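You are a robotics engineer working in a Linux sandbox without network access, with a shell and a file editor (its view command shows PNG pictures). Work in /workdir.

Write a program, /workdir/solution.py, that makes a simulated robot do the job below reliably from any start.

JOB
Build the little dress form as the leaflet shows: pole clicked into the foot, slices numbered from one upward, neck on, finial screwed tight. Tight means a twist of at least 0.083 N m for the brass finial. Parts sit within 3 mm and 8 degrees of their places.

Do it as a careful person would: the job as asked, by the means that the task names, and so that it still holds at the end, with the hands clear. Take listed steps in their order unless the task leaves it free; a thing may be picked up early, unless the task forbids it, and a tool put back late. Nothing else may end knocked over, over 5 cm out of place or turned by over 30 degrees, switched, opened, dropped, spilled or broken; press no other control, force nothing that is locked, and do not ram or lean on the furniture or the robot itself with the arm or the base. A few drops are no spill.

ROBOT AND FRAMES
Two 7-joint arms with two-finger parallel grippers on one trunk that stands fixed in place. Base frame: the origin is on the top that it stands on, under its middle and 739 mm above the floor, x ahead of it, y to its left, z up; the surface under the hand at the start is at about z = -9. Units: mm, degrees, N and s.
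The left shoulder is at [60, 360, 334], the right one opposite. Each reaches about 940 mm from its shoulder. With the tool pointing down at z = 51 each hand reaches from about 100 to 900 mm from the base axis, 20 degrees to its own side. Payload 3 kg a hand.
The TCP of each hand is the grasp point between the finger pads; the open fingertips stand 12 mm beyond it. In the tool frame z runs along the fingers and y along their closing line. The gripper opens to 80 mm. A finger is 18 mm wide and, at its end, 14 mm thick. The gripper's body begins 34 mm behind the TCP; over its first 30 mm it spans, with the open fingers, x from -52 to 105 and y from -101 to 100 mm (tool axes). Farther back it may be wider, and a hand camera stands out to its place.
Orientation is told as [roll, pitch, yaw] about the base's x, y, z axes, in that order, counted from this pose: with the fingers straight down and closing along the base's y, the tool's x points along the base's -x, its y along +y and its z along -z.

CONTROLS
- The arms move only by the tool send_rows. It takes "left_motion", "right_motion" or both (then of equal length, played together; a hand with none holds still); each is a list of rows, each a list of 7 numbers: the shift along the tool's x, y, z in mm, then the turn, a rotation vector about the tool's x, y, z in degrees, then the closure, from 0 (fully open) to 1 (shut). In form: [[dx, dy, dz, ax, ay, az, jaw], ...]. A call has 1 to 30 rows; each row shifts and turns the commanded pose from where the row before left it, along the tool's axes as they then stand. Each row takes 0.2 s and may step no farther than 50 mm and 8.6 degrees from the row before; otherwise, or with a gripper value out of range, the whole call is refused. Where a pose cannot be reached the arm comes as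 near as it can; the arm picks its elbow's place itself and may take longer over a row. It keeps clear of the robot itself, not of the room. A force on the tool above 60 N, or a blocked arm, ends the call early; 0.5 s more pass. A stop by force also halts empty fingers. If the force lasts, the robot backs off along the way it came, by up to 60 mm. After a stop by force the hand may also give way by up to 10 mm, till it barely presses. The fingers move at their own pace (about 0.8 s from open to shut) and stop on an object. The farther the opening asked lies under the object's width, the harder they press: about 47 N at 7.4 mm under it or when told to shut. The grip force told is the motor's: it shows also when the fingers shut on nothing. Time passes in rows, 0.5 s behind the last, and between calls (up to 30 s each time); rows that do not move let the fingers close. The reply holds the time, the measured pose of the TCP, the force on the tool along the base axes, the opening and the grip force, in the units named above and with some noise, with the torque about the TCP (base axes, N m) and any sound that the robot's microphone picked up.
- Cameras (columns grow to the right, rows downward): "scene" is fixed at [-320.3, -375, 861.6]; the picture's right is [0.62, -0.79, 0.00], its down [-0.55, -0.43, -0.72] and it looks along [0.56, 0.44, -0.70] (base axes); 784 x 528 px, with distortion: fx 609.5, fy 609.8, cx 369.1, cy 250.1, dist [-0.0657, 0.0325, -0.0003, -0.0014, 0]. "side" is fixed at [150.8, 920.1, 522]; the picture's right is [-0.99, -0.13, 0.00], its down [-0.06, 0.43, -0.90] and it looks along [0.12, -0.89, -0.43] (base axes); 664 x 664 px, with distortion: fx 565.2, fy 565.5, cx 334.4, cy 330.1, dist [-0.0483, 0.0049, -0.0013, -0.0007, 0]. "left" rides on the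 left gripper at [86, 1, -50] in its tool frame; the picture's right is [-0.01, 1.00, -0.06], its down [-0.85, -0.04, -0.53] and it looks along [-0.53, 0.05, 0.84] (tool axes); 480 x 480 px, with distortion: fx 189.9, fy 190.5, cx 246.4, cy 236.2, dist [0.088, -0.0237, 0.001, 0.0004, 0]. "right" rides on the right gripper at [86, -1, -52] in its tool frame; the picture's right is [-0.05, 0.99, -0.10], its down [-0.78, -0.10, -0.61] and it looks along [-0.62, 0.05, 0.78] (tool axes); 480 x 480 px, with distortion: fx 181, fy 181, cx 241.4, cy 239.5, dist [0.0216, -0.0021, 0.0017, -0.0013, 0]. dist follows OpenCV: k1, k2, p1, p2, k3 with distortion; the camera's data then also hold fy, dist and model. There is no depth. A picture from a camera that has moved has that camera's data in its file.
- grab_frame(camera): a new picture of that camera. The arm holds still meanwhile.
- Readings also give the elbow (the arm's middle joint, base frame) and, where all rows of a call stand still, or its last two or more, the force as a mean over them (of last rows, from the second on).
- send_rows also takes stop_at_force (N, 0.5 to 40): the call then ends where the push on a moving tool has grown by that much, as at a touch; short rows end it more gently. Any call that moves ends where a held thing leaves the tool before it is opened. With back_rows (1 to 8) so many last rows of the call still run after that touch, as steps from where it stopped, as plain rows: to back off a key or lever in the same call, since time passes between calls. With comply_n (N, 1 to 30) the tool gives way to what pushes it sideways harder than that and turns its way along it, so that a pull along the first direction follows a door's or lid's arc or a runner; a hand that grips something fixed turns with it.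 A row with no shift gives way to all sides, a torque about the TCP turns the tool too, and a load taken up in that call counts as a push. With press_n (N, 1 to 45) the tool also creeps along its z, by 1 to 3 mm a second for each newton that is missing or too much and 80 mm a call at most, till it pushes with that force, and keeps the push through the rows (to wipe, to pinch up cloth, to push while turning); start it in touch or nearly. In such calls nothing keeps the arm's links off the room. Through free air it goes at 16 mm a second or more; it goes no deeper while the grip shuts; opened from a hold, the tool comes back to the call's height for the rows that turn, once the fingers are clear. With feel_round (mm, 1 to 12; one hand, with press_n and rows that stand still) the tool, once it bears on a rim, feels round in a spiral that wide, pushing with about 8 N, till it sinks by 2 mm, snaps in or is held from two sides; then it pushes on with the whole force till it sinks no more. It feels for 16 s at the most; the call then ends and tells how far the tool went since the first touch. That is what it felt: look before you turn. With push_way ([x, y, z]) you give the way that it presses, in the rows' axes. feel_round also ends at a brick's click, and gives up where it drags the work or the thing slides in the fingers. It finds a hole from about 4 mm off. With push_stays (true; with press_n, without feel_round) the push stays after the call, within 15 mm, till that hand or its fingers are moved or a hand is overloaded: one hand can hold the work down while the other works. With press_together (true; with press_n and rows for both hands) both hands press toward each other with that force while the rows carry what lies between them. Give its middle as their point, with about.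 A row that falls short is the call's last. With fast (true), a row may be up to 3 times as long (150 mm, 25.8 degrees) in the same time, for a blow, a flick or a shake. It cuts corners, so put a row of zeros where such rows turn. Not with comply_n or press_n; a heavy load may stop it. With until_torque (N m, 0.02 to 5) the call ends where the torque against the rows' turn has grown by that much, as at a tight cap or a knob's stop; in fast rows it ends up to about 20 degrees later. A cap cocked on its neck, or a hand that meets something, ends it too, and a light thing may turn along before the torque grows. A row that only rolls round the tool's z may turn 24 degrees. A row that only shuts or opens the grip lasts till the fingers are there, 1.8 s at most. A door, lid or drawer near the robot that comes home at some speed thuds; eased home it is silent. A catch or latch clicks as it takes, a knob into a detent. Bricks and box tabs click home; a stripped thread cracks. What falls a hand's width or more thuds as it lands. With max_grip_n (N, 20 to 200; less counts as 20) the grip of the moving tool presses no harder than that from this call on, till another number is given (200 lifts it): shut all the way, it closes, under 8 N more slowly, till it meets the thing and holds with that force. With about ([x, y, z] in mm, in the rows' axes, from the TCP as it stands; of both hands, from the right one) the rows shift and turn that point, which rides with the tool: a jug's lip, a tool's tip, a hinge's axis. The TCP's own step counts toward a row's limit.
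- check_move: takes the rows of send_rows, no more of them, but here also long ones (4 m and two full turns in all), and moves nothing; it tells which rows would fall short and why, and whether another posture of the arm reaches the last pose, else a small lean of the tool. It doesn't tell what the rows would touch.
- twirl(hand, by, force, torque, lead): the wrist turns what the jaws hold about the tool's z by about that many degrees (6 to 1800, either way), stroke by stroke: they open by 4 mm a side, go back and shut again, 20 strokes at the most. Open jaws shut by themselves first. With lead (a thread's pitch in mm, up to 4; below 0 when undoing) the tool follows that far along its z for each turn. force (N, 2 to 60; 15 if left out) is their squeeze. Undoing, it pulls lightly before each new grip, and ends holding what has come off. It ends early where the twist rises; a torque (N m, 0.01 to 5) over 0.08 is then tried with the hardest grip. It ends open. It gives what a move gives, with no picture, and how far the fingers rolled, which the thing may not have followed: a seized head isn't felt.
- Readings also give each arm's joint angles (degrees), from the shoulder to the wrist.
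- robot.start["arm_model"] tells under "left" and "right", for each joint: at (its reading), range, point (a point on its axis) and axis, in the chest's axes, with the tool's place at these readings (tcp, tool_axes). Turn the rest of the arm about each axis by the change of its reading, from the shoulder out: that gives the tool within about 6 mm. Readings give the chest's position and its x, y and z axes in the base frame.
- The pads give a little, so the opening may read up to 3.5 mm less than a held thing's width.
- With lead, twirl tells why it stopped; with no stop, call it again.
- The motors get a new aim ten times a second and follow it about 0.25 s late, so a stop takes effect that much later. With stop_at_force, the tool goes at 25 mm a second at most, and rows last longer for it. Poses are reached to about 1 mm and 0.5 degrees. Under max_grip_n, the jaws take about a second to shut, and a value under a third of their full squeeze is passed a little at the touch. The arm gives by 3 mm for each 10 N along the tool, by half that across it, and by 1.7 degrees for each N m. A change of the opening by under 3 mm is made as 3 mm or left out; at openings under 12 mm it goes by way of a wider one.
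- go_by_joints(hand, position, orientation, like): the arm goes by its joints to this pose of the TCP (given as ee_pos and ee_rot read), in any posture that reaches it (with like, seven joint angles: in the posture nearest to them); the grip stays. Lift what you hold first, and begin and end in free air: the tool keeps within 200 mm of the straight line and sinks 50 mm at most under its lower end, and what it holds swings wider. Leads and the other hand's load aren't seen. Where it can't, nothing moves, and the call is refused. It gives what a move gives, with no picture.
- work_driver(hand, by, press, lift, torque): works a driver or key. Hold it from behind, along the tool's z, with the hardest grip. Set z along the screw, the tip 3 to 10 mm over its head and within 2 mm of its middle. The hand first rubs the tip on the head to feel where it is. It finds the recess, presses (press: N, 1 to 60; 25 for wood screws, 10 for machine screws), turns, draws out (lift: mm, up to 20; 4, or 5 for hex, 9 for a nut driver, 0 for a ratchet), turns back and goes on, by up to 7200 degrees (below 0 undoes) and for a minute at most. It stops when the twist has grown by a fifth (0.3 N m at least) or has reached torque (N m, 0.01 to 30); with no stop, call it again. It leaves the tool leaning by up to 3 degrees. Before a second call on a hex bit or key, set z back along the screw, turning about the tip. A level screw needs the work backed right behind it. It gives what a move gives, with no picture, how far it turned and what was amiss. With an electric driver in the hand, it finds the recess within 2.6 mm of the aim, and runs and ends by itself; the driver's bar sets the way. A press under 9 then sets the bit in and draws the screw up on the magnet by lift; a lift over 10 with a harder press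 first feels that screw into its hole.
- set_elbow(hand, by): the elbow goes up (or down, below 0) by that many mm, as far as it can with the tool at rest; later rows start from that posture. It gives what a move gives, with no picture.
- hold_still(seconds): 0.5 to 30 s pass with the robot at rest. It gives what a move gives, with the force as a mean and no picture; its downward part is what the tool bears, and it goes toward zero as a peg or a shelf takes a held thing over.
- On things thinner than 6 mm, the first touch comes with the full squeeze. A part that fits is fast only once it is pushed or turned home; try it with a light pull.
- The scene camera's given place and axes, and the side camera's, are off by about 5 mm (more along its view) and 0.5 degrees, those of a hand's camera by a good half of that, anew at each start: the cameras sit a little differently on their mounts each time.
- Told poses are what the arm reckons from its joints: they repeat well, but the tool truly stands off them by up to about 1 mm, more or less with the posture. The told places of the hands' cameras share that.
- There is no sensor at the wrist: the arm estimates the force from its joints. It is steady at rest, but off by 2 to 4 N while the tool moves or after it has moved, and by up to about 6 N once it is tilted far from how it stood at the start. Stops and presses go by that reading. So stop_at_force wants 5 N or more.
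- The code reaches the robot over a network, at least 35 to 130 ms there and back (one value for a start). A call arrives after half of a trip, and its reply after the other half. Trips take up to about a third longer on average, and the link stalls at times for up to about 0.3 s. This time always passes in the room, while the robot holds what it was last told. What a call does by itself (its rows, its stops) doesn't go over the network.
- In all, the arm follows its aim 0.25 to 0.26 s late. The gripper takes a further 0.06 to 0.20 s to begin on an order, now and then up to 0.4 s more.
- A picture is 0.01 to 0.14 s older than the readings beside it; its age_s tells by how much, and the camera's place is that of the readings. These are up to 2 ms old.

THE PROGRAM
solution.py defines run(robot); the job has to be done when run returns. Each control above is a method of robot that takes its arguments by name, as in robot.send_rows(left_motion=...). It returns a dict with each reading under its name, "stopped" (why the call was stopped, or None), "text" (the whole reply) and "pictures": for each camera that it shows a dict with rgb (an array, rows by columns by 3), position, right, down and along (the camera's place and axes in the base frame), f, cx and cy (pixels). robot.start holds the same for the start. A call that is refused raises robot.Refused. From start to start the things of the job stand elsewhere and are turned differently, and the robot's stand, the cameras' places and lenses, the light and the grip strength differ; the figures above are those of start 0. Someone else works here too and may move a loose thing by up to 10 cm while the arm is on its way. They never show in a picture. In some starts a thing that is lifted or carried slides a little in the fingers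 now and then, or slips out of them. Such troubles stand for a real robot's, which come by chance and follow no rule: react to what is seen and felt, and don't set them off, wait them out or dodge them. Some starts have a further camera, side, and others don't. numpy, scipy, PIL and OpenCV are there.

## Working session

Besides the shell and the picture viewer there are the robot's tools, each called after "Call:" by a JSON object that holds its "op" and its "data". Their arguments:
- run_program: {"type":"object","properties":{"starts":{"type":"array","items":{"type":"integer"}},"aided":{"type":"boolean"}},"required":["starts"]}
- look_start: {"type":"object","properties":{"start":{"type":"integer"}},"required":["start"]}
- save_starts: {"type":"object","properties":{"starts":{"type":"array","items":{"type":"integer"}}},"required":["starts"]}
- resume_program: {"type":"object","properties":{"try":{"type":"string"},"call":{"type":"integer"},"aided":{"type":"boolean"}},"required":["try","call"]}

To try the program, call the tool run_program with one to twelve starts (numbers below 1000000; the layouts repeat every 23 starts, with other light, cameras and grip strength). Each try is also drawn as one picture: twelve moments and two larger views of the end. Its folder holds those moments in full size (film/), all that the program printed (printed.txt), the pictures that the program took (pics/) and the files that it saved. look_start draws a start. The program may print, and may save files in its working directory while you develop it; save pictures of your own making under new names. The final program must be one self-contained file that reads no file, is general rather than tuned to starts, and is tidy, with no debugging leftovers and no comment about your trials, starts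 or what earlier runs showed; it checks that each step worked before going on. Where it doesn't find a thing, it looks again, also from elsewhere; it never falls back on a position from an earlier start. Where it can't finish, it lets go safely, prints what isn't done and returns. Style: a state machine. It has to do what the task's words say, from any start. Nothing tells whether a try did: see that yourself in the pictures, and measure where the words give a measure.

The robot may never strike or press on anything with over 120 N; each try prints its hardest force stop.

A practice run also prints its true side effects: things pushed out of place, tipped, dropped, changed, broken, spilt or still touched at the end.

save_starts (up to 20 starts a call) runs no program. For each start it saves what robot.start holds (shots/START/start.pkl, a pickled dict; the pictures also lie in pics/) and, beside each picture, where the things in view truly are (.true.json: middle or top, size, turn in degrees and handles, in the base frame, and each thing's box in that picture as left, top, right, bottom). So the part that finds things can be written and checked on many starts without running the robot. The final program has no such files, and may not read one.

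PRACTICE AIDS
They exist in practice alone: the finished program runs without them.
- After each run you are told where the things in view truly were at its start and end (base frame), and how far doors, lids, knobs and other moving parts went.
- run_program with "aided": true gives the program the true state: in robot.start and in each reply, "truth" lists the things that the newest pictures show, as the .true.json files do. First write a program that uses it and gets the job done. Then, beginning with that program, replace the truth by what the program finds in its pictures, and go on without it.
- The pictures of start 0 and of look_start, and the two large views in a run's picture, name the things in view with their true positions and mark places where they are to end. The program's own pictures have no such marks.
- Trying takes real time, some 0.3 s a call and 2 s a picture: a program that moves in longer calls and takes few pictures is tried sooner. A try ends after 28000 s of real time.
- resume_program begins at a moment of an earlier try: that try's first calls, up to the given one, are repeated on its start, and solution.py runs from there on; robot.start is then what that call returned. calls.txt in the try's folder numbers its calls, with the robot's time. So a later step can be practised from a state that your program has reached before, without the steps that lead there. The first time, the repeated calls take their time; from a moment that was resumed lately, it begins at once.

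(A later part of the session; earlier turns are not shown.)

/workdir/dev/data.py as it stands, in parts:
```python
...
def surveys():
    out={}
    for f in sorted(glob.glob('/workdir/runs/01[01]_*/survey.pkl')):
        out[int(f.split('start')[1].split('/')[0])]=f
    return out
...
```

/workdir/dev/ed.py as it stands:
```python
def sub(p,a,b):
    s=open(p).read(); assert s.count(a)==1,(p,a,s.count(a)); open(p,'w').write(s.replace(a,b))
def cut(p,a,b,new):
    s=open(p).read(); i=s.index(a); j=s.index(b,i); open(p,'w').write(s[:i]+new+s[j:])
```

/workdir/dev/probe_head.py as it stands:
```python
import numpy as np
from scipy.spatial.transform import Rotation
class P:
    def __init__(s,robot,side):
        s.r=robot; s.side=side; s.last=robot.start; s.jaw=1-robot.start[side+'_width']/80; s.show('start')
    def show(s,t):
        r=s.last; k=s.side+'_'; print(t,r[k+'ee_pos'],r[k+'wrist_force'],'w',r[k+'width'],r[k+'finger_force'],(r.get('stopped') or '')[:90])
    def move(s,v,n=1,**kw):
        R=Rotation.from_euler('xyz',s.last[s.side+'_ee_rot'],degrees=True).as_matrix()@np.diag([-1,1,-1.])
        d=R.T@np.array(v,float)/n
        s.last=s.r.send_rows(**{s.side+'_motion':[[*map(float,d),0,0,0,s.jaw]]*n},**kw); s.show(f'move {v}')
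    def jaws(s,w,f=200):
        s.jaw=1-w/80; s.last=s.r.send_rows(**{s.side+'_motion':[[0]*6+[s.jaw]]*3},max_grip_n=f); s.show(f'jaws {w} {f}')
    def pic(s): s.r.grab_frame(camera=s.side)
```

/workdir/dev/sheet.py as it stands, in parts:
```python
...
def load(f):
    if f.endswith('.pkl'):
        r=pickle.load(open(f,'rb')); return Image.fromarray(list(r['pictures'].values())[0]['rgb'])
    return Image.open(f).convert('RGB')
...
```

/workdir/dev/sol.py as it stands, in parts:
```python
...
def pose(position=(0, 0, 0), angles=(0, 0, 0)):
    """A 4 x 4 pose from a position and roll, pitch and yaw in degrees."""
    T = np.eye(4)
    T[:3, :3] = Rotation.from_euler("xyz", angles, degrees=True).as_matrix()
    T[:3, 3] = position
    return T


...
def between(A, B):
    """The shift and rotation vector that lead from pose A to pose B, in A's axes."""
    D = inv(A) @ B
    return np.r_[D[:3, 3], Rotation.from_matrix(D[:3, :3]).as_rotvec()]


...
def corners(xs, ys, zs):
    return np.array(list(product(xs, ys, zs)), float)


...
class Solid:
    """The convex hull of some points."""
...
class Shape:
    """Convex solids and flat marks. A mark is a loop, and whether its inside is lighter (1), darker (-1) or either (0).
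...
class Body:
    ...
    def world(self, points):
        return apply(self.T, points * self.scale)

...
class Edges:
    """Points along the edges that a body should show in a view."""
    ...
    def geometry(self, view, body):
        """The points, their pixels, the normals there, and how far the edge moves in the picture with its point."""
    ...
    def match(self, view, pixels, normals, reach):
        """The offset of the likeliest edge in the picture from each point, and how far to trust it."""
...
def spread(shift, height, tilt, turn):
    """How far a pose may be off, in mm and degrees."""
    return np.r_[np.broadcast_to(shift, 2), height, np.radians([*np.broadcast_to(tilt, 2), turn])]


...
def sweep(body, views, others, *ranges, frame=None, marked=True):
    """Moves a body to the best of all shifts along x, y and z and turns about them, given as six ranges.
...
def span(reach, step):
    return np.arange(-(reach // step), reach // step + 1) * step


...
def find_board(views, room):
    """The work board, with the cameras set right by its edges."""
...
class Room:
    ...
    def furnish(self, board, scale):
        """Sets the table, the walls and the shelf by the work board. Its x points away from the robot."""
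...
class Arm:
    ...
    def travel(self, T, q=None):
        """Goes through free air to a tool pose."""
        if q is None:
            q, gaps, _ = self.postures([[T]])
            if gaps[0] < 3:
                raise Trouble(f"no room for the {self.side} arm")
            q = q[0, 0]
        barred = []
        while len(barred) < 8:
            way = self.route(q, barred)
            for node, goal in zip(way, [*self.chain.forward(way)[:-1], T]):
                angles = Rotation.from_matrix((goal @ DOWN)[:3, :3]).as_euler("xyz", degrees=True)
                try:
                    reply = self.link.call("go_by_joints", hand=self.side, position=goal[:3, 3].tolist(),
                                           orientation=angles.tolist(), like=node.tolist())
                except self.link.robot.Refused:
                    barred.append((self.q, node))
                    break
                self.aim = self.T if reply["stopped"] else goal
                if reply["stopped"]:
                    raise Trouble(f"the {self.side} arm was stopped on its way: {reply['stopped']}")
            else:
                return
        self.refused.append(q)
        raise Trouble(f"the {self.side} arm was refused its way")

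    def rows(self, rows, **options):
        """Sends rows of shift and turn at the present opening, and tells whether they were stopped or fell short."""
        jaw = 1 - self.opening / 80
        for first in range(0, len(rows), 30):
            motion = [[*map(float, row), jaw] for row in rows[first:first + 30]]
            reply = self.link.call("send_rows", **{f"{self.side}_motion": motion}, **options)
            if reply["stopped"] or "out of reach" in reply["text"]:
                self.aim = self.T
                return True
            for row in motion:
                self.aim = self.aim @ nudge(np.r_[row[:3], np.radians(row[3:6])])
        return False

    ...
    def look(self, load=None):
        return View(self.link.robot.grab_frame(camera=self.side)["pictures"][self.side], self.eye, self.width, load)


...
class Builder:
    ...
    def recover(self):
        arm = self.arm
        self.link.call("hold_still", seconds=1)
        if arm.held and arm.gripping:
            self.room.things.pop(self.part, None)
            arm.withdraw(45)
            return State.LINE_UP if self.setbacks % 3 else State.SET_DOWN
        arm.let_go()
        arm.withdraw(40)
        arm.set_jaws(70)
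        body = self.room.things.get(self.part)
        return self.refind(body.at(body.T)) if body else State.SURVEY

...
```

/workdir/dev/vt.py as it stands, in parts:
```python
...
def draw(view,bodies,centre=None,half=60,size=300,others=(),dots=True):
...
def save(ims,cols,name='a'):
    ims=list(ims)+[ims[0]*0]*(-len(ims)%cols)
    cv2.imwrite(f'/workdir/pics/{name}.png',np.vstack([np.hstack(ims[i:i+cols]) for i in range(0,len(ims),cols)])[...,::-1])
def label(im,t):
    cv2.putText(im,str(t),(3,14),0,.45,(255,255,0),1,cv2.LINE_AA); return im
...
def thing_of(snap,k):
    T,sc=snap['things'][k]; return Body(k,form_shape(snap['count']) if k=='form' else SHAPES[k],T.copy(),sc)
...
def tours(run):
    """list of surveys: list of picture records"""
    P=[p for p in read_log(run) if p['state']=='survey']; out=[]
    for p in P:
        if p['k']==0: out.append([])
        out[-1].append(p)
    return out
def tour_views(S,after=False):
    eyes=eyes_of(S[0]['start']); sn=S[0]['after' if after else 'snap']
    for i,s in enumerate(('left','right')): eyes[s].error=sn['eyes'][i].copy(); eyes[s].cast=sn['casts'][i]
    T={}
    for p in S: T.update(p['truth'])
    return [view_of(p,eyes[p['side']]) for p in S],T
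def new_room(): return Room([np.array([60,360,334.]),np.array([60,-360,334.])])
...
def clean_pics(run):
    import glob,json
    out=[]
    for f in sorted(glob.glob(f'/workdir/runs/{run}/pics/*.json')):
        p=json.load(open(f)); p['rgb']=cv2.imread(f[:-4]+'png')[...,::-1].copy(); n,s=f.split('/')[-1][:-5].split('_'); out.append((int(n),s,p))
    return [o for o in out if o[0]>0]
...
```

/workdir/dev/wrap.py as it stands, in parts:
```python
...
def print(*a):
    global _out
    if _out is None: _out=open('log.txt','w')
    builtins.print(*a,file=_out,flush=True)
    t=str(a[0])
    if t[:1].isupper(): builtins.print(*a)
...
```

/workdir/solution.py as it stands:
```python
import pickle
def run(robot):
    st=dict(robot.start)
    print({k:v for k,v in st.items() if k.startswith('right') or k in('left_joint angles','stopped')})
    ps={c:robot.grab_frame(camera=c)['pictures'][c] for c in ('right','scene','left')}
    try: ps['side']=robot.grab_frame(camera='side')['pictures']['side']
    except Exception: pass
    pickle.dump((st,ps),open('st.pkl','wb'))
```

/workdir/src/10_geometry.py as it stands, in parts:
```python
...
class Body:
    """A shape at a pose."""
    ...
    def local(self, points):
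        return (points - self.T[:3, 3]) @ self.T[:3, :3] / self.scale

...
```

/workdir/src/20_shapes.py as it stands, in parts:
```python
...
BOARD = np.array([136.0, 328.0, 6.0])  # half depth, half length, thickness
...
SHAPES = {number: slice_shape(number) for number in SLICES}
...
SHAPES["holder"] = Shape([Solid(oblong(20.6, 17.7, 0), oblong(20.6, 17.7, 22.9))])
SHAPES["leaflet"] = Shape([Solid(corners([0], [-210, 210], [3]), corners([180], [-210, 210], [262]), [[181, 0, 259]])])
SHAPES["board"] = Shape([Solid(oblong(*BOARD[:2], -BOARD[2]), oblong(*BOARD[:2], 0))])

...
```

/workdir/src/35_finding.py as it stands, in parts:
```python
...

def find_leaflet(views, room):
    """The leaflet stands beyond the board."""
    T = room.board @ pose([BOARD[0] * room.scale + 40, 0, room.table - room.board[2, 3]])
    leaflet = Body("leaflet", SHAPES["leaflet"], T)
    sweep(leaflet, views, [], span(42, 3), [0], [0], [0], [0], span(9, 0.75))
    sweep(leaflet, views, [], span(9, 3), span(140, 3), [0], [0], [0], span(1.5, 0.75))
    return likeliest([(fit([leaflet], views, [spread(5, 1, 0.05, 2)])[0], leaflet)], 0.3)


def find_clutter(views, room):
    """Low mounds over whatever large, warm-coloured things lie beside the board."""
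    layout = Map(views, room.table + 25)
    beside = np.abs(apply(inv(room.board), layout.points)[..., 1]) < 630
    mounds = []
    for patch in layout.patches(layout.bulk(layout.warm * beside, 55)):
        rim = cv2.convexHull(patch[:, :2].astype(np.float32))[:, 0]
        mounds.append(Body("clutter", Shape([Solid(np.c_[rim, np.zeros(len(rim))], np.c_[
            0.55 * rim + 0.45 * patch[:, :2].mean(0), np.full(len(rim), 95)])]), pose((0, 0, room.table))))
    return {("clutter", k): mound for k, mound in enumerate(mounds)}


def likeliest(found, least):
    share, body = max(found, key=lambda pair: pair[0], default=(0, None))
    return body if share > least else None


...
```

View /workdir/pics/a.png

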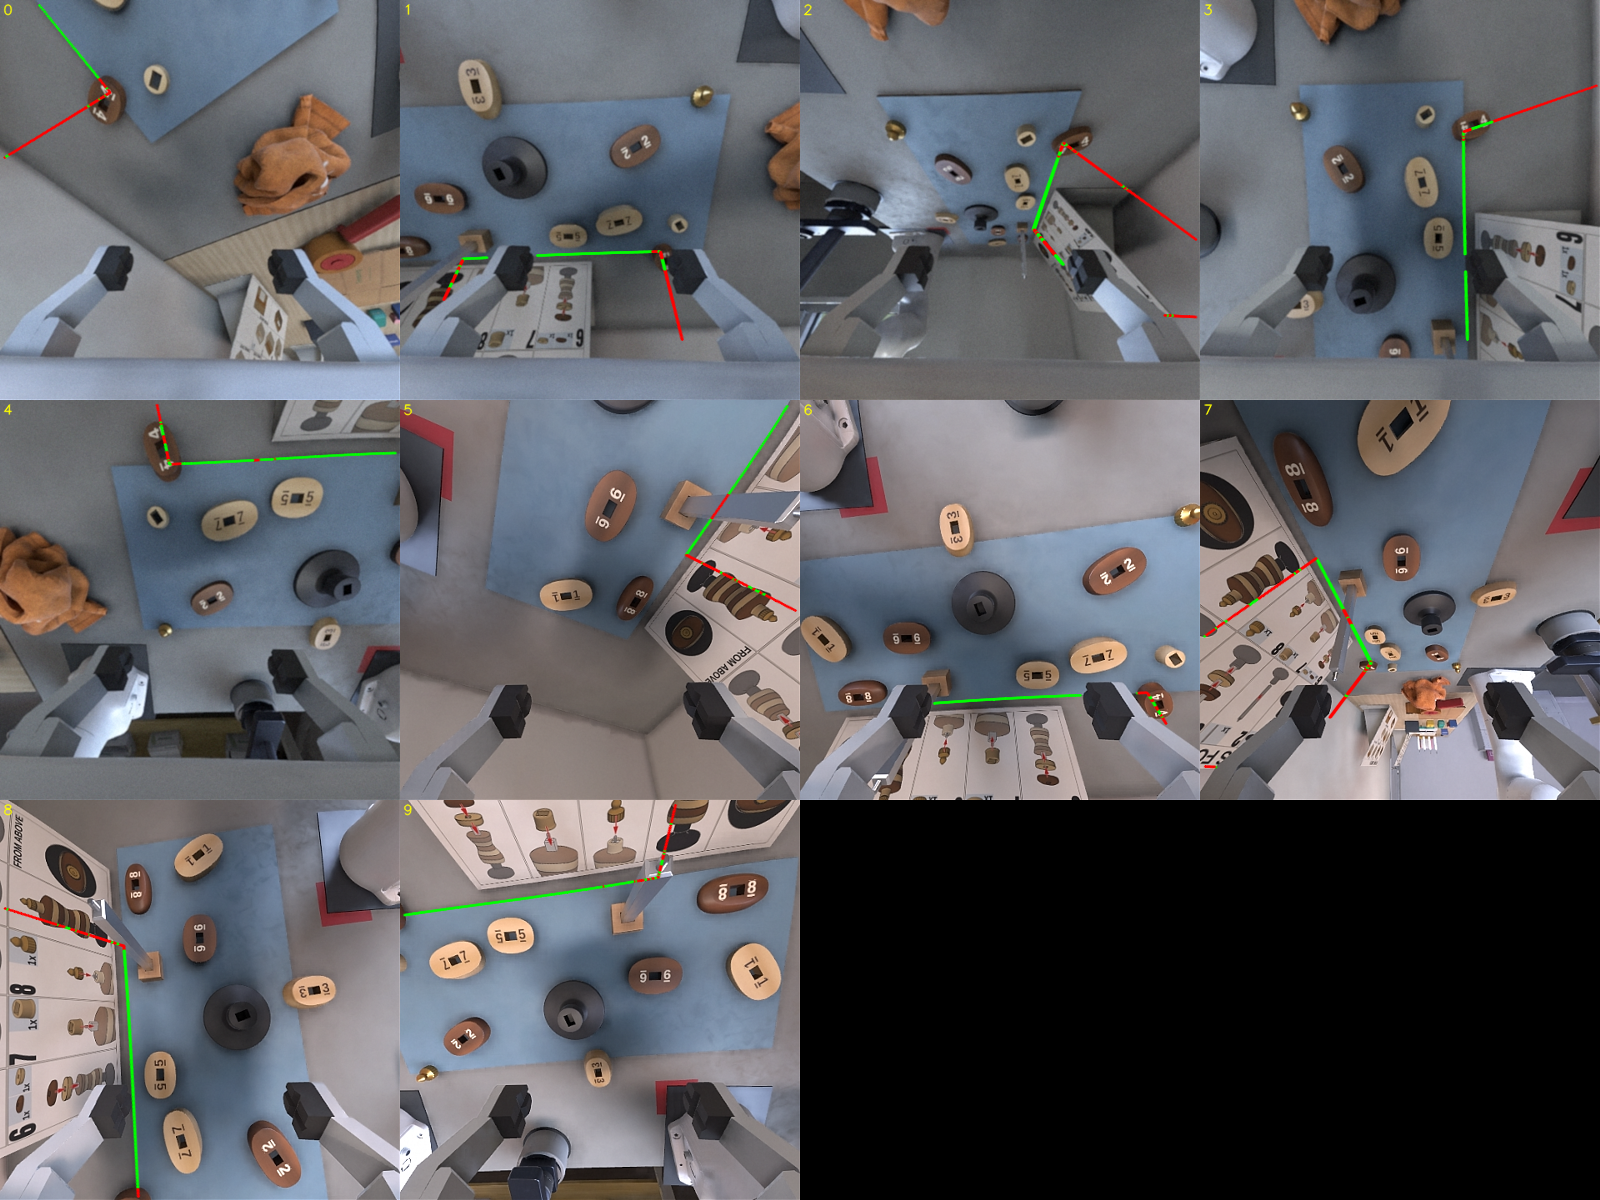

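```bash
cd /workdir && sed -n '/^class Edges/,$p' src/30_views.py
```

```text
class Edges:
    """Points along the edges that a body should show in a view."""

    def __init__(self, view, body, others, marked=True):
        lines = body.shape.lines(body.local(view.place), marked)
        ends = body.world(body.shape.points)[lines[:, :2]]
        pixels, ahead = view.project(ends)
        long = norm(ends[:, 1] - ends[:, 0], axis=1) > 250
        lengths = np.where(long, 300, norm(pixels[:, 1] - pixels[:, 0], axis=1).clip(max=400) * ahead.any(1))
        reach = np.cumsum(lengths)
        steps = np.arange(0.5, lengths.sum(), 1.5)
        which = np.searchsorted(reach, steps)
        self.share = (reach[which] - steps) / lengths[which]
        self.lines = lines[which]
        points = self.points(body)
        pixels, keep = view.project(points)
        keep &= (np.abs(pixels / view.image.shape[1::-1] - 0.5) < 0.49).all(1)
        for other, grow in [(body, -0.1)] + [(other, 0.7) for other in view.hand + others if other is not body]:
            keep[keep] = ~other.hides(points[keep], view.place, grow)
        self.share, self.lines = self.share[keep], self.lines[keep]

    def __len__(self):
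        return len(self.lines)

    def points(self, body):
        ends = body.shape.points[self.lines[:, :2]]
        return body.world(ends[:, 0] + self.share[:, None] * (ends[:, 1] - ends[:, 0]))

    def geometry(self, view, body):
        """The points, their pixels, the normals there, and how far the edge moves in the picture with its point."""
        points = self.points(body)
        pixels = view.project(points[:, None] + 0.1 * np.eye(4, 3, -1))[0]
        slopes = (pixels[:, 1:] - pixels[:, :1]) / 0.1
        ends = body.shape.points[self.lines[:, :2]]
        along = np.einsum("ni,nij->nj", (ends[:, 1] - ends[:, 0]) @ body.T[:3, :3].T, slopes)
        normals = along[:, ::-1] * [1, -1] / (norm(along, axis=1)[:, None] + 1e-9)
        return points, pixels[:, 0], normals, np.einsum("nij,nj->ni", slopes, normals)

    def strength(self, change):
        """How well changes of colour across the edges, one row to a point, suit them."""
        light = change.mean(-1)
        shade = self.lines[:, 2:]
        return np.where(shade == 0, np.sqrt(light ** 2 + 2 * ((change - light[..., None]) ** 2).sum(-1)),
                        np.maximum(shade * light, 0))

    def match(self, view, pixels, normals, reach):
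        """The offset of the likeliest edge in the picture from each point, and how far to trust it."""
        offsets = np.arange(-reach - 0.5, reach + 0.75, 0.5)
        across, along = normals[:, None], (normals[:, ::-1] * [1, -1])[:, None]
        spots = pixels[:, None] + offsets[:, None] * across
        strength = self.strength(sum(side * sample(view.smooth, spots + k * along + 0.6 * side * across)
                                     for k, side in product((-1.2, 0, 1.2), (1, -1))) / 3.6)
        before, at, after = strength[:, :-2], strength[:, 1:-1], strength[:, 2:]
        score = np.sqrt(at) * ((at >= before) & (at > after)) * np.exp(-(offsets[1:-1] / reach) ** 2)
        best = np.arange(len(score)), score.argmax(1)
        fine = 0.25 * (after[best] - before[best]) / np.maximum(2 * at[best] - before[best] - after[best], 1e-6)
        return offsets[1:-1][best[1]] + np.clip(fine, -0.25, 0.25), np.clip((at[best] - 1.5) / 5, 0, 1) * (score[best] > 0)


def spread(shift, height, tilt, turn):
    """How far a pose may be off, in mm and degrees."""
    return np.r_[np.broadcast_to(shift, 2), height, np.radians([*np.broadcast_to(tilt, 2), turn])]


def fit(bodies, views, spreads, others=(), reaches=(5, 4, 3, 2, 2, 1.5), calibrate=False):
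    """Moves bodies onto the edges in views and tells what share of each body's edges was found.

    With calibrate, the common size of the bodies and the errors of the cameras are found along with them.
    """
    eyes = list({id(view.eye): view.eye for view in views}.values())
    starts = [body.T for body in bodies]
    at_eyes = 6 * len(bodies)
    at_views = at_eyes + 6 * len(eyes)
    slack = np.concatenate([*spreads, np.tile(spread(3, 6, 0.4, 0.4) if calibrate else [1e-6] * 6, len(eyes)),
                            np.full(3 * len(views), 0.4 if calibrate else 1e-6), [0.05 if calibrate else 1e-7]])
    for reach in reaches:
        drift = np.concatenate([between(T, body.T) for T, body in zip(starts, bodies)]
                               + [eye.error * calibrate for eye in eyes] + [view.error * calibrate for view in views] + [[0]])
        normal, pull = np.diag(slack ** -2.0), -drift / slack ** 2
        tally = np.zeros((len(bodies), 2))
        for (b, body), (v, view) in product(enumerate(bodies), enumerate(views)):
            edges = Edges(view, body, [*bodies, *others], marked=reach < 3.5)
            if len(edges) < 12:
                continue
            points, pixels, normals, slopes = edges.geometry(view, body)
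            offsets, trust = edges.match(view, pixels, normals, reach)
            weights = trust / (1 + (offsets / (0.3 * reach)) ** 2) * min(1.0, 250 / len(edges))
            arms, R = points - body.T[:3, 3], body.T[:3, :3]
            J = np.c_[slopes @ R, np.cross(arms, slopes) @ R, -slopes @ view.T[:3, :3],
                      -np.cross(points - view.place, slopes) @ view.T[:3, :3], -slopes, (slopes * arms).sum(1)]
            e = at_eyes + 6 * eyes.index(view.eye)
            columns = np.r_[6 * b:6 * b + 6, e:e + 6, at_views + 3 * v:at_views + 3 * v + 3, len(slack) - 1]
            normal[np.ix_(columns, columns)] += J.T @ (weights[:, None] * J)
            pull[columns] += J.T @ (weights * offsets)
            tally[b] += (trust * (np.abs(offsets) < 0.8)).sum(), len(edges)
        step = slack * np.linalg.solve(normal * np.outer(slack, slack), pull * slack)
        for b, body in enumerate(bodies):
            body.T = body.T @ nudge(step[6 * b:6 * b + 6])
        if calibrate:
            for body in bodies:
                body.scale *= 1 + step[-1]
            for e, eye in enumerate(eyes):
                eye.error += step[at_eyes + 6 * e:at_eyes + 6 * e + 6]
            for v, view in enumerate(views):
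                view.error += step[at_views + 3 * v:at_views + 3 * v + 3]
                view.update()
    return tally[:, 0] / np.maximum(tally[:, 1], 40)


def sweep(body, views, others, *ranges, frame=None, marked=True):
    """Moves a body to the best of all shifts along x, y and z and turns about them, given as six ranges.

    The axes are its own, or those of a frame. Tells how strong its edges are there.
    """
    frame = body.T if frame is None else frame
    steps = np.array(list(product(*ranges)), float)
    turns = Rotation.from_rotvec(steps[:, 3:], degrees=True).as_matrix()
    scores, count = np.zeros(len(steps)), 0
    for view in views:
        edges = Edges(view, body, others, marked)
        if len(edges) < 12:
            continue
        every = slice(None, None, 1 + len(edges) // 200)
        edges.lines, edges.share = edges.lines[every], edges.share[every]
        points, _, normals, _ = edges.geometry(view, body)
        tried = np.einsum("kij,nj->nki", turns, apply(inv(frame), points)) + steps[:, :3]
        pixels = view.project(apply(frame, tried))[0]
        change = sum(sample(gradient, pixels) * normals[:, k, None, None] for k, gradient in enumerate(view.gradients))
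        scores += np.sqrt(edges.strength(change).clip(max=16)).sum(0)
        count += len(edges)
    best = steps[scores.argmax()]
    body.T = frame @ nudge(np.r_[best[:3], np.radians(best[3:])]) @ inv(frame) @ body.T
    return scores.max() / max(count, 40)


def span(reach, step):
    return np.arange(-(reach // step), reach // step + 1) * step
```

```bash
cd /workdir && nproc && cat > dev/leaf_data.py <<'E'
import glob,os,json
TR={}
for k in surveys():
    T=load(k)['T']
    if 'leaflet' in T: TR[k%23]=T
os.makedirs('/tmp/leaf',exist_ok=True)
for f in sorted(glob.glob('/workdir/runs/0[345]*/log.pkl')):
    run=f.split('/')[-2]; s=int(run.split('start')[1])
    if int(run[:3])<36 or s%23 not in TR: continue
    try: S=tours(run)
    except Exception as e: continue
    out=[]
    for i,t in enumerate(S):
        if 'leaflet' not in t[0]['after']['things']: continue
        L=thing_of(t[0]['after'],'leaflet'); tr=TR[s%23]['leaflet']; e=L.world(np.array([96.5,0,0]))[:2]-tr['centre'][:2]
        out.append(e.round().astype(int).tolist())
        if i<3: pickle.dump((t,tr),open(f'/tmp/leaf/{run}_{i}.pkl','wb'))
    if any(norm(e)>7 for e in out): print(run,out)
print(len(os.listdir('/tmp/leaf')),sorted(TR))
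print([(s,(inv(pose(T['board']['centre'],(0,0,T['board']['yaw']+90)))@np.r_[T['leaflet']['centre'],1])[:2].round().tolist(),round(T['leaflet']['yaw']-T['board']['yaw'])) for s,T in TR.items() if 'board' in T])
E
./py < dev/leaf_data.py
```

```text
2
040_start1 [[-21, 87], [-17, -1], [-16, -3], [-17, -2], [-16, -2], [-16, -2], [-16, -2], [-15, -2], [-16, -3], [-17, -1], [-15, -2], [-16, -1], [-17, -1]]
044_start1013 [[-25, 147], [8, 56]]
044_start1015 [[-25, -16]]
053_start1036 [[-27, 151]]
053_start1037 [[0, -2], [-45, 33], [1, -1], [1, -1], [1, -2]]
87 [0, 1, 2, 3, 4, 5, 6, 8, 9, 12, 13, 14, 17, 18, 20]
[(0, [273.0, -18.0], -1), (3, [267.0, 53.0], 1), (6, [264.0, 2.0], 0), (1, [258.0, -97.0], 0), (2, [277.0, -55.0], -5), (4, [277.0, -20.0], 1), (5, [265.0, 0.0], 0), (8, [254.0, 14.0], -1), (9, [266.0, 30.0], 0), (12, [270.0, 18.0], -3), (13, [274.0, 35.0], 1), (14, [265.0, 2.0], 0), (17, [265.0, -8.0], 0), (18, [274.0, -13.0], -1), (20, [268.0, 70.0], -2)]
```

```bash
cd /workdir && sed -n '/^class Solid/,/^class Body/p' src/10_geometry.py | head -75; cat > dev/leaf_t.py <<'E'
import glob
def find_leaflet2(views, room):
    found = []
    for beyond in range(16, 80, 12):
        T = room.board @ pose([BOARD[0] * room.scale + beyond, 0, room.table - room.board[2, 3]])
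        leaflet = Body("leaflet", SHAPES["leaflet"], T)
        sweep(leaflet, views, [], span(6, 3), [0], [0], [0], [0], span(9, 0.75))
        sweep(leaflet, views, [], span(6, 3), span(180, 3), [0], [0], [0], span(1.5, 0.75))
        found.append((fit([leaflet], views, [spread(5, 1, 0.05, 2)])[0], leaflet))
    return found
def parts(L,V):
    t=np.zeros((4,2))
    for v in V:
        e=Edges(v,L,[])
        if len(e)<12: continue
        pts,px,n,_=e.geometry(v,L); off,tr=e.match(v,px,n,1.5); l=L.local(pts)
        k=np.where(l[:,2]<3.1,0,np.where(l[:,2]>258,1,np.where(l[:,1]>0,2,3)))
        for i in range(4): t[i]+=(tr*(abs(off)<.8))[k==i].sum(),(k==i).sum()
    return (t[:,0]/t[:,1].clip(min=1)).round(1)
for f in [f for f in sorted(glob.glob('/tmp/leaf/*.pkl')) if any(k in f for k in ('040_start1_','1013','1015','1036','1037'))]:
    S,tr=pickle.load(open(f,'rb')); V,_=tour_views(S); room=new_room(); b=find_board(V,room); room.furnish(b.T,b.scale)
    t=time.process_time(); F=find_leaflet2(V,room); t=time.process_time()-t
    E=[(round(float(s),2),(L.world(np.array([96.5,0,0]))[:2]-tr['centre'][:2]).round().astype(int).tolist(),parts(L,V).tolist()) for s,L in F]
    print(f[10:-4],'%.1fs'%t,'true',max([e for e in E if norm(e[1])<7],default=None),'false',max([e for e in E if norm(e[1])>=7],default=None))
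E
./py < dev/leaf_t.py
```

```text
class Solid:
    """The convex hull of some points."""

    def __init__(self, *rings):
        self.points = np.vstack(rings)
        hull = ConvexHull(self.points)
        self.faces = hull.equations
        self.planes = np.unique(self.faces.round(4), axis=0)
        self.bounds = np.vstack([self.planes, np.c_[ALL_WAYS, -(self.points @ ALL_WAYS.T).max(0)]])
        self.edges = np.array([(corner[k - 1], corner[k - 2], face, other[k])
                               for face, (corner, other) in enumerate(zip(hull.simplices, hull.neighbors))
                               for k in range(3) if other[k] > face])
        normals = self.faces[self.edges[:, 2:], :3]
        self.sharp = (normals[:, 0] * normals[:, 1]).sum(1) < np.cos(np.radians(36))
        self.middle = (self.points.min(0) + self.points.max(0)) / 2
        self.radius = norm(self.points - self.middle, axis=1).max()

    def lines(self, eye):
        """The ends of the outline edges and creases that face an eye."""
        facing = (self.faces[:, :3] @ eye + self.faces[:, 3] > 0)[self.edges[:, 2:]].sum(1)
        return self.edges[(facing == 1) | ((facing == 2) & self.sharp), :2]

    def gap(self, points, radii):
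        """How far each ball keeps from the solid at the least; below zero where it reaches in."""
        gaps = norm(points - self.middle, axis=-1) - self.radius - radii
        near = gaps < 40
        depths = (points[near] @ self.bounds[:, :3].T + self.bounds[:, 3]).max(-1)
        gaps[near] = depths - np.broadcast_to(radii, gaps.shape)[near]
        return gaps

    def hides(self, points, eye, grow):
        """Which of the points lie behind or in the solid, grown by so much, as seen from an eye."""
        near = points @ self.planes[:, :3].T + self.planes[:, 3] - grow
        far = self.planes[:, :3] @ eye + self.planes[:, 3] - grow
        crossing = near / (near - far + 1e-12)
        enters = np.where(near > 0, crossing, 0).max(1)
        leaves = np.where(far > 0, crossing, 1).min(1)
        return (enters < leaves) & ~((near > 0) & (far > 0)).any(1)


class Shape:
    """Convex solids and flat marks. A mark is a loop, and whether its inside is lighter (1), darker (-1) or either (0).

    Marks face upward, but for the underside's, which is the mouth of a hole.
    """

    def __init__(self, solids, marks=(), underside=None):
        self.solids, self.marks = solids, marks
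        self.loops = [(*mark, 1) for mark in marks] + [(underside, 0, -1)] * (underside is not None)
        self.points = np.vstack([solid.points for solid in solids] + [loop for loop, _, _ in self.loops])
        self.height = self.points[:, 2].max()
        self.outline = self.points[np.unique((self.points @ np.vstack([ALL_WAYS, -ALL_WAYS]).T).argmax(0))]

    def lines(self, eye, marked):
        """The edges to be expected from an eye: the numbers of their ends, and their shade."""
        found, first = [np.zeros((0, 3), int)], 0
        for solid in self.solids:
            ends = solid.lines(eye) + first
            found.append(np.c_[ends, np.zeros(len(ends), int)])
            first += len(solid.points)
        for loop, shade, facing in self.loops:
            ends = first + np.arange(len(loop))
            if marked and facing * (eye[2] - loop[0, 2]) > 0:
                found.append(np.c_[ends, np.roll(ends, -1), np.full(len(loop), shade)])
            first += len(loop)
        return np.vstack(found)


class Body:
040_start1_0 3.6s true (0.65, [2, -5], [0.9, 0.2, 0.2, 0.5]) false (0.34, [15, -10], [0.3, 0.3, 0.3, 0.7])
040_start1_1 4.2s true (0.68, [2, -4], [1.0, 0.8, 0.3, 0.4]) false (0.5, [7, -7], [0.5, 0.4, 0.4, 0.7])
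040_start1_2 3.6s true (0.79, [2, -2], [1.0, 0.9, 0.5, 0.5]) false (0.36, [13, -6], [0.4, 0.4, 0.3, 0.5])
044_start1013_0 3.8s true (0.77, [0, -2], [0.9, 0.0, 0.5, 0.5]) false (0.35, [11, 4], [0.3, 0.0, 0.4, 0.5])
044_start1013_1 4.1s true None false (0.77, [8, 56], [1.0, 0.8, 0.5, 0.4])
044_start1015_0 3.8s true (0.68, [0, 1], [0.9, 0.4, 0.4, 0.4]) false (0.26, [19, 13], [0.2, 0.4, 0.5, 0.1])
053_start1036_0 3.7s true (0.67, [0, -1], [0.9, 0.1, 0.4, 0.4]) false (0.32, [21, -11], [0.2, 0.1, 0.2, 0.7])
053_start1037_0 4.1s true (0.63, [0, -2], [1.0, 0.0, 0.2, 0.4]) false (0.29, [27, 9], [0.3, 0.7, 0.4, 0.1])
053_start1037_1 4.0s true (0.6, [1, 0], [0.8, 0.2, 0.4, 0.2]) false (0.5, [-37, 157], [0.8, 0.4, 0.0, 0.2])
053_start1037_2 4.2s true (0.59, [1, -1], [0.8, 0.7, 0.3, 0.4]) false (0.47, [-39, 126], [0.9, 0.2, 0.0, 0.2])
```

```bash
cd /workdir && python3 - <<'E'
import glob,json
for s in list(range(0,23,2))+[1059,1053,1055]:
    T={}
    for f in glob.glob(f'shots/{s}/pics/*.true.json'):
        for t in json.load(open(f))['things']: T[t['name']]=t
    if 'leaflet' in T: print(s,{k:v for k,v in T['leaflet'].items() if k in('size','tilt','centre')},T.get('flat pole',{}).get('size'))
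E
./py <<'E'
S,tr=pickle.load(open('/tmp/leaf/053_start1037_0.pkl','rb')); V,_=tour_views(S,after=True); L=thing_of(S[0]['after'],'leaflet')
save([label(draw(V[i],[L],None,240,520),i) for i in (2,3,7)],3)
E
```

```text
0 {'centre': [557.0, -68.0, 124.0], 'size': [420.0, 193.0, 265.0], 'tilt': 0} [17.0, 11.0, 167.0]
2 {'centre': [615.0, -129.0, 126.0], 'size': [420.0, 193.0, 265.0], 'tilt': 0} [17.0, 11.0, 166.0]
4 {'centre': [638.0, -47.0, 129.0], 'size': [420.0, 193.0, 265.0], 'tilt': 0} [17.0, 11.0, 166.0]
6 {'centre': [561.0, -38.0, 124.0], 'size': [420.0, 193.0, 265.0], 'tilt': 0} [17.0, 11.0, 167.0]
8 {'centre': [594.0, -145.0, 130.0], 'size': [420.0, 193.0, 265.0], 'tilt': 0} [17.0, 11.0, 165.0]
10 {'centre': [587.0, -56.0, 126.0], 'size': [420.0, 193.0, 265.0], 'tilt': 0} [17.0, 11.0, 169.0]
12 {'centre': [590.0, -78.0, 123.0], 'size': [420.0, 193.0, 265.0], 'tilt': 0} [17.0, 12.0, 173.0]
14 {'centre': [624.0, 117.0, 132.0], 'size': [420.0, 193.0, 265.0], 'tilt': 0} [17.0, 12.0, 171.0]
16 {'centre': [589.0, -78.0, 126.0], 'size': [420.0, 193.0, 265.0], 'tilt': 0} [17.0, 11.0, 166.0]
18 {'centre': [596.0, -76.0, 129.0], 'size': [420.0, 193.0, 265.0], 'tilt': 0} [18.0, 12.0, 176.0]
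20 {'centre': [619.0, 56.0, 128.0], 'size': [420.0, 193.0, 265.0], 'tilt': 0} [17.0, 11.0, 169.0]
22 {'centre': [641.0, 81.0, 132.0], 'size': [420.0, 193.0, 265.0], 'tilt': 0} [17.0, 12.0, 171.0]
1059 {'centre': [627.0, -161.0, 131.0], 'size': [420.0, 193.0, 265.0], 'tilt': 0} [18.0, 12.0, 177.0]
1053 {'centre': [595.0, -76.0, 129.0], 'size': [420.0, 193.0, 265.0], 'tilt': 0} [18.0, 12.0, 176.0]
1055 {'centre': [619.0, 56.0, 128.0], 'size': [420.0, 193.0, 265.0], 'tilt': 0} [17.0, 11.0, 169.0]
```

View /workdir/pics/a.png

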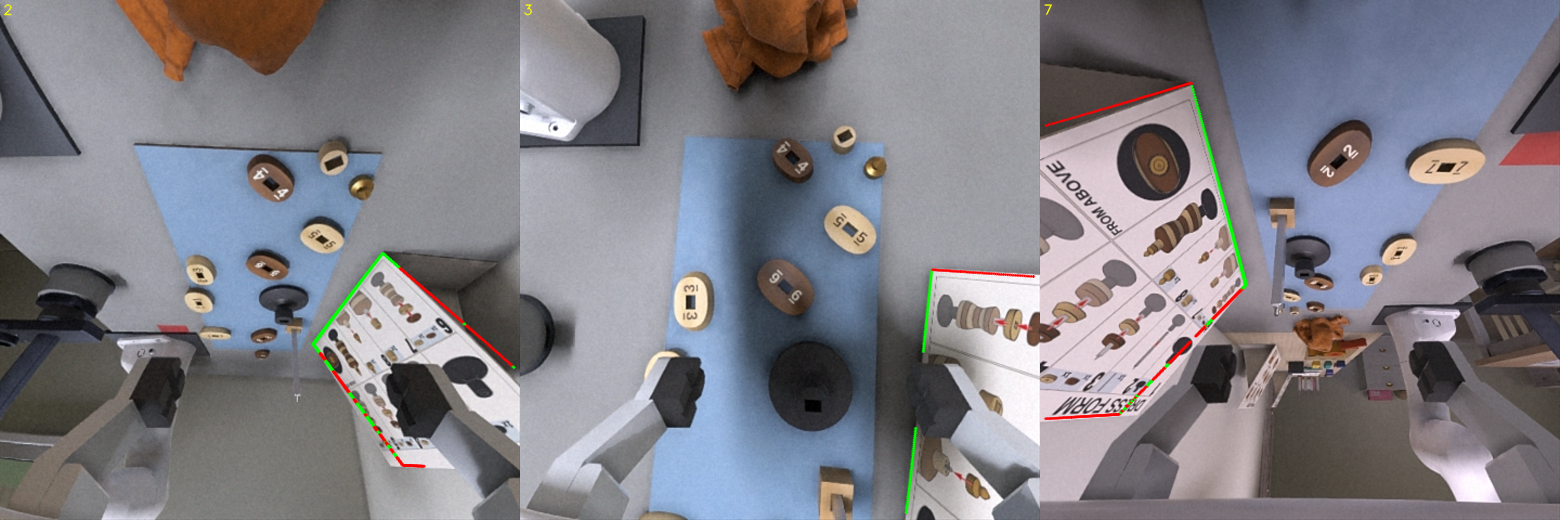

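```bash
cd /workdir && ./py <<'E'
import glob
fs=[f for f in sorted(glob.glob('/tmp/leaf/05*_0.pkl')) if '1036' not in f][::2]
for f in fs:
    S,tr=pickle.load(open(f,'rb')); V,_=tour_views(S,after=True); L=thing_of(S[0]['after'],'leaflet'); T0=L.T.copy()
    sweep(L,V,[],span(2,1),span(6,1),[0],[0],span(8,.5),[0])
    s=fit([L],V,[spread(3,1,(0.05,3),1)],reaches=(3,2,2,1.5))[0]
    d=between(T0,L.T)
    # top edge: scan length
    sc=[]
    for ln in range(285,330,2):
        k=ln/315.4; B=Body('l',Shape([Solid(corners([180*k],[-210,210],[3+259*k]),[[180*k+.3,0,259*k+2.5],[180*k-.2,0,259*k+2.5]])]),L.T)
        sc.append((round(sweep(B,V,[],*[[0]]*6),2),ln))
    print(f[10:-4],s.round(2),d[:3].round(1),np.degrees(d[3:]).round(1),sorted(sc)[-2:], (inv(pose(tr['centre'],(0,0,tr['yaw']+90)))@L.T)[:3,3].round(1))
E
```

```text
051_start1024_0 0.93 [ 0.2  0.7 -0.1] [-0.1 -4.9  0. ] [(np.float64(3.63), 299), (np.float64(3.75), 301)] [ -95.7   -1.  -130.3]
051_start1026_0 0.92 [ 0.1 -0.1 -0.1] [ 0.1 -4.8  0. ] [(np.float64(2.73), 299), (np.float64(3.53), 301)] [ -96.7   -0.9 -130.1]
051_start1030_0 0.87 [-0.3 -0.2  1.6] [ 0.  -4.9  0. ] [(np.float64(2.6), 299), (np.float64(3.37), 301)] [ -95.4   -0.9 -130.8]
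051_start1035_0 0.93 [ 0.4  0.3 -1.2] [-0.1 -4.9 -0. ] [(np.float64(3.31), 299), (np.float64(3.91), 301)] [ -95.8   -1.4 -131.2]
053_start1037_0 0.92 [-0.3  1.3  0.9] [-0.  -4.9  0. ] [(np.float64(3.53), 299), (np.float64(3.54), 301)] [ -96.5   -0.2 -130. ]
053_start1039_0 0.97 [ 0.4  0.4 -0.4] [-0.  -4.3 -0. ] [(np.float64(3.8), 303), (np.float64(3.99), 301)] [ -96.7   -0.3 -129.7]
053_start1041_0 0.94 [ 0.2 -0.2 -0. ] [-0.1 -4.6 -0.1] [(np.float64(3.67), 299), (np.float64(3.97), 301)] [ -96.1   -0.9 -129.9]
053_start1044_0 0.95 [ 0.4  0.  -0.5] [-0.1 -4.8 -0. ] [(np.float64(3.51), 295), (np.float64(3.63), 291)] [ -96.     0.5 -130.1]
```

```bash
cd /workdir && python3 - <<'E'
exec(open('dev/ed.py').read())
sub('src/20_shapes.py','''SHAPES["leaflet"] = Shape([Solid(corners([0], [-210, 210], [3]), corners([180], [-210, 210], [262]), [[181, 0, 259]])])
''','''SHAPES["sheet"] = Shape([Solid(corners([0], [-210, 210], [3]), corners([150.5], [-210, 210], [263.7]), [[151, 0, 260]])])
SHAPES["leaflet"] = Shape([Solid(SHAPES["sheet"].points, corners([193], [-210, 210], [0]))])  # with the prop behind it
''')
cut('src/35_finding.py','def find_leaflet(','def find_clutter','''def find_leaflet(views, room):
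    """The leaflet stands beyond the board. Other edges run like its foot, so it has to fit well all round."""
    found = []
    for beyond in (28, 40, 16, 52, 64, 76, 88):
        sheet = Body("sheet", SHAPES["sheet"], room.board @ pose(BOARD * [1, 0, -1] * room.scale + [beyond, 0, 0]))
        sweep(sheet, views, [], span(6, 3), [0], [0], [0], [0], span(9, 0.75))
        sweep(sheet, views, [], span(6, 3), span(198, 3), [0], [0], [0], span(1.5, 0.75))
        found.append((fit([sheet], views, [spread(5, 1, (0.05, 1), 2)])[0], Body("leaflet", SHAPES["leaflet"], sheet.T)))
        if found[-1][0] > 0.8:
            break
    return likeliest(found, 0.65)


''')
E
cat > dev/leaf_t.py <<'E'
import glob
rec=[]
old=sol.likeliest
def spy(found,least):
    rec.append(found); return old(found,least)
for f in sorted(glob.glob('/tmp/leaf/*.pkl')):
    S,tr=pickle.load(open(f,'rb')); V,_=tour_views(S); room=new_room()
    if S[0]['snap']['board'] is not None: room.furnish(S[0]['snap']['board'],S[0]['snap']['scale'])
    b=find_board(V,room)
    if b is None: print(f,'no board'); continue
    room.furnish(b.T,b.scale)
    sol.likeliest=spy; L=find_leaflet(V,room); sol.likeliest=old
    E=[(round(float(s),2),(L.world(np.array([96.5,0,0]))[:2]-tr['centre'][:2]).round().astype(int).tolist()) for s,L in rec[-1]]
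    best=max(E)
    if best[0]<.8 or norm(best[1])>4 or any(s>.5 and norm(e)>7 for s,e in E): print(f[10:-4],len(V),'best',best,'false',max([e for e in E if norm(e[1])>=7],default=None),flush=True)
E
time ./py < dev/leaf_t.py
```

```text
044_start1013_1 10 best (0.98, [8, 57]) false (0.98, [8, 57])
real	2m10.936s
user	2m10.383s
sys	0m3.918s
```

```bash
cd /workdir && cat dev/feas.py | head -30; grep -n leaflet dev/aid.py; timeout 560 ./py < dev/feas.py 2>&1 | cut -c1-220 | tail -30
```

```text
for s in map(int,sys.argv[1:]):
    link,room,L,R,T=layout_room(s); f=room.things.pop('foot'); out=[]; t=time.time()
    for i,k in enumerate(ORDER):
        room.things['form']=Body('form',form_shape(i),f.T,f.scale)
        if k not in room.things: out.append(f'{k}?'); continue
        b=room.things[k]
        try:
            g=choose_grip((L,R),room,b); c=choose_grip.cost
            if g is None: raise Trouble()
            if c>9:
                out.append(f"{k}:{g.arm.side[0]} c{c:.0f} tilt{tilt_of(g.pads):.0f} skew{wrap(np.degrees(np.arctan2(-g.pads[0,1],g.pads[1,1])),180):.0f} sh{g.pads[0,3]:.0f} sw{g.q[2]:.0f}"+(' RELAY' if np.isinf(mount_costs(g.arm,room.things['form'],[b.at(inv(g.tool(b))@b.T)],g.opening)[0]) else ''))
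        except Trouble as e: out.append(f'{k}:NONE {b.T[:2,3].round()} {yaw_of(b.T):.0f}')
        del room.things[k]
    print(s,'%.0fs'%(time.time()-t),out)
9:        if k not in SHAPES or k in ('board','leaflet'): continue
18:    t=T['leaflet']; L=pose([*t['centre'][:2],room.table],(0,0,t['yaw']+90))
19:    room.things['leaflet']=Body('leaflet',Shape([Solid(corners([-97,97],[-210,210],[0]),corners([80,97],[-210,210],[266]))]),L)
```

```bash
cd /workdir && sed -n 195,310p runs/054_start1053/calls.txt | awk '{print $1,$4}' | tr '\n' ';' | sed 's/ send_rows//g; s/go_by_joints/GO/g; s/grab_frame/PIC/g; s/hold_still/HOLD/g'; ./py <<'E'
P=clean_pics('054_start1053'); calls=[int(l.split()[0]) for l in open('/workdir/runs/054_start1053/calls.txt') if 'grab' in l]
ims=[label(cv2.resize(p['rgb'][100:420,80:400],(300,300)),f'{c} {s}') for c,(n,s,p) in zip(calls,P) if 190<c<300]
save(ims[:15],5)
E
```

```text
195 GO;196 PIC;197;198;199;200;201;202 PIC;203 GO;204;205 GO;206 PIC;207;208;209;210;211;212 PIC;213 GO;214 GO;215 PIC;216;217;218;219;220;221 PIC;222;223 GO;224 PIC;225;226;227;228 HOLD;229;230;231 PIC;232;233 GO;234 PIC;235;236;237;238 HOLD;239;240;241 PIC;242;243 GO;244 PIC;245;246;247;248 HOLD;249;250;251 PIC;252;253 GO;254 PIC;255;256;257;258 HOLD;259;260;261 PIC;262;263 GO;264 PIC;265;266;267;268 HOLD;269;270;271 PIC;272;273 GO;274 PIC;275;276;277;278 HOLD;279;280;281 PIC;282;283 GO;284 PIC;285;286;287;288;289;290;291 PIC;292 GO;293 GO;294 GO;295 HOLD;296;297;298;299 GO;300 PIC;301 GO;302 PIC;303 GO;304 PIC;305 GO;306 PIC;307 GO;308 PIC;309 GO;310;
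```

View /workdir/pics/a.png

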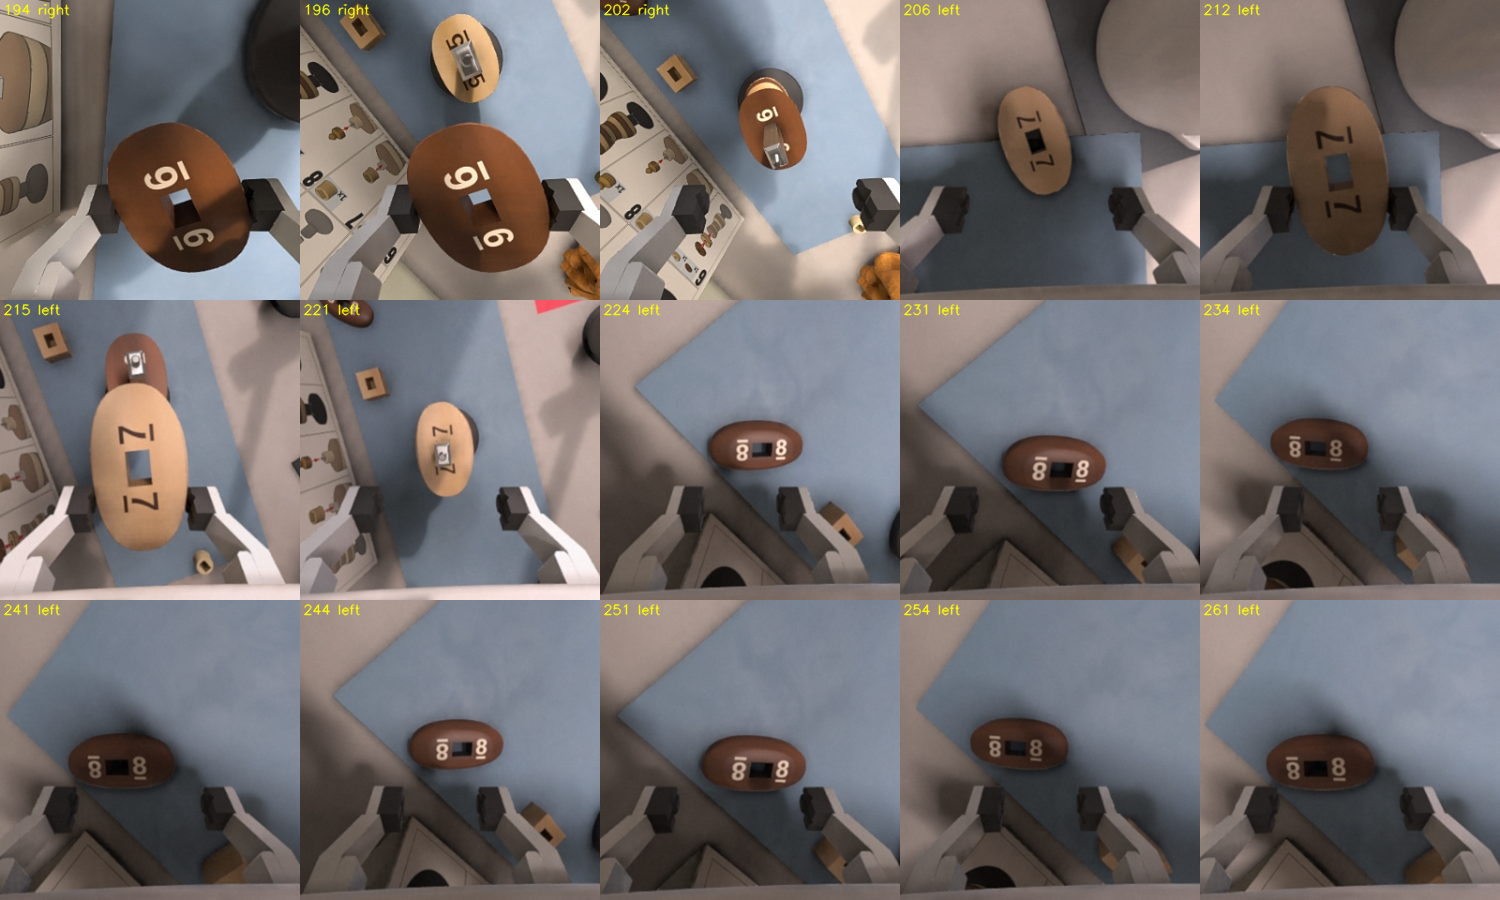

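```bash
cd /workdir && (cat dev/probe_head.py; cat <<'E'

def run(robot):
    p=P(robot,'left'); print(robot.start['left_ee_rot'],robot.start['left_joint angles']); p.pic()
    w=robot.start['left_width']
    p.jaws(w-15,20); p.pic()
    p.jaws(w); p.move((0,0,-5),3,stop_at_force=7); p.pic()
    p.jaws(w-15,20); p.jaws(w-15,200); p.move((0,0,30),3); p.pic()
E
) > solution.py
```

```text
(no output)
```

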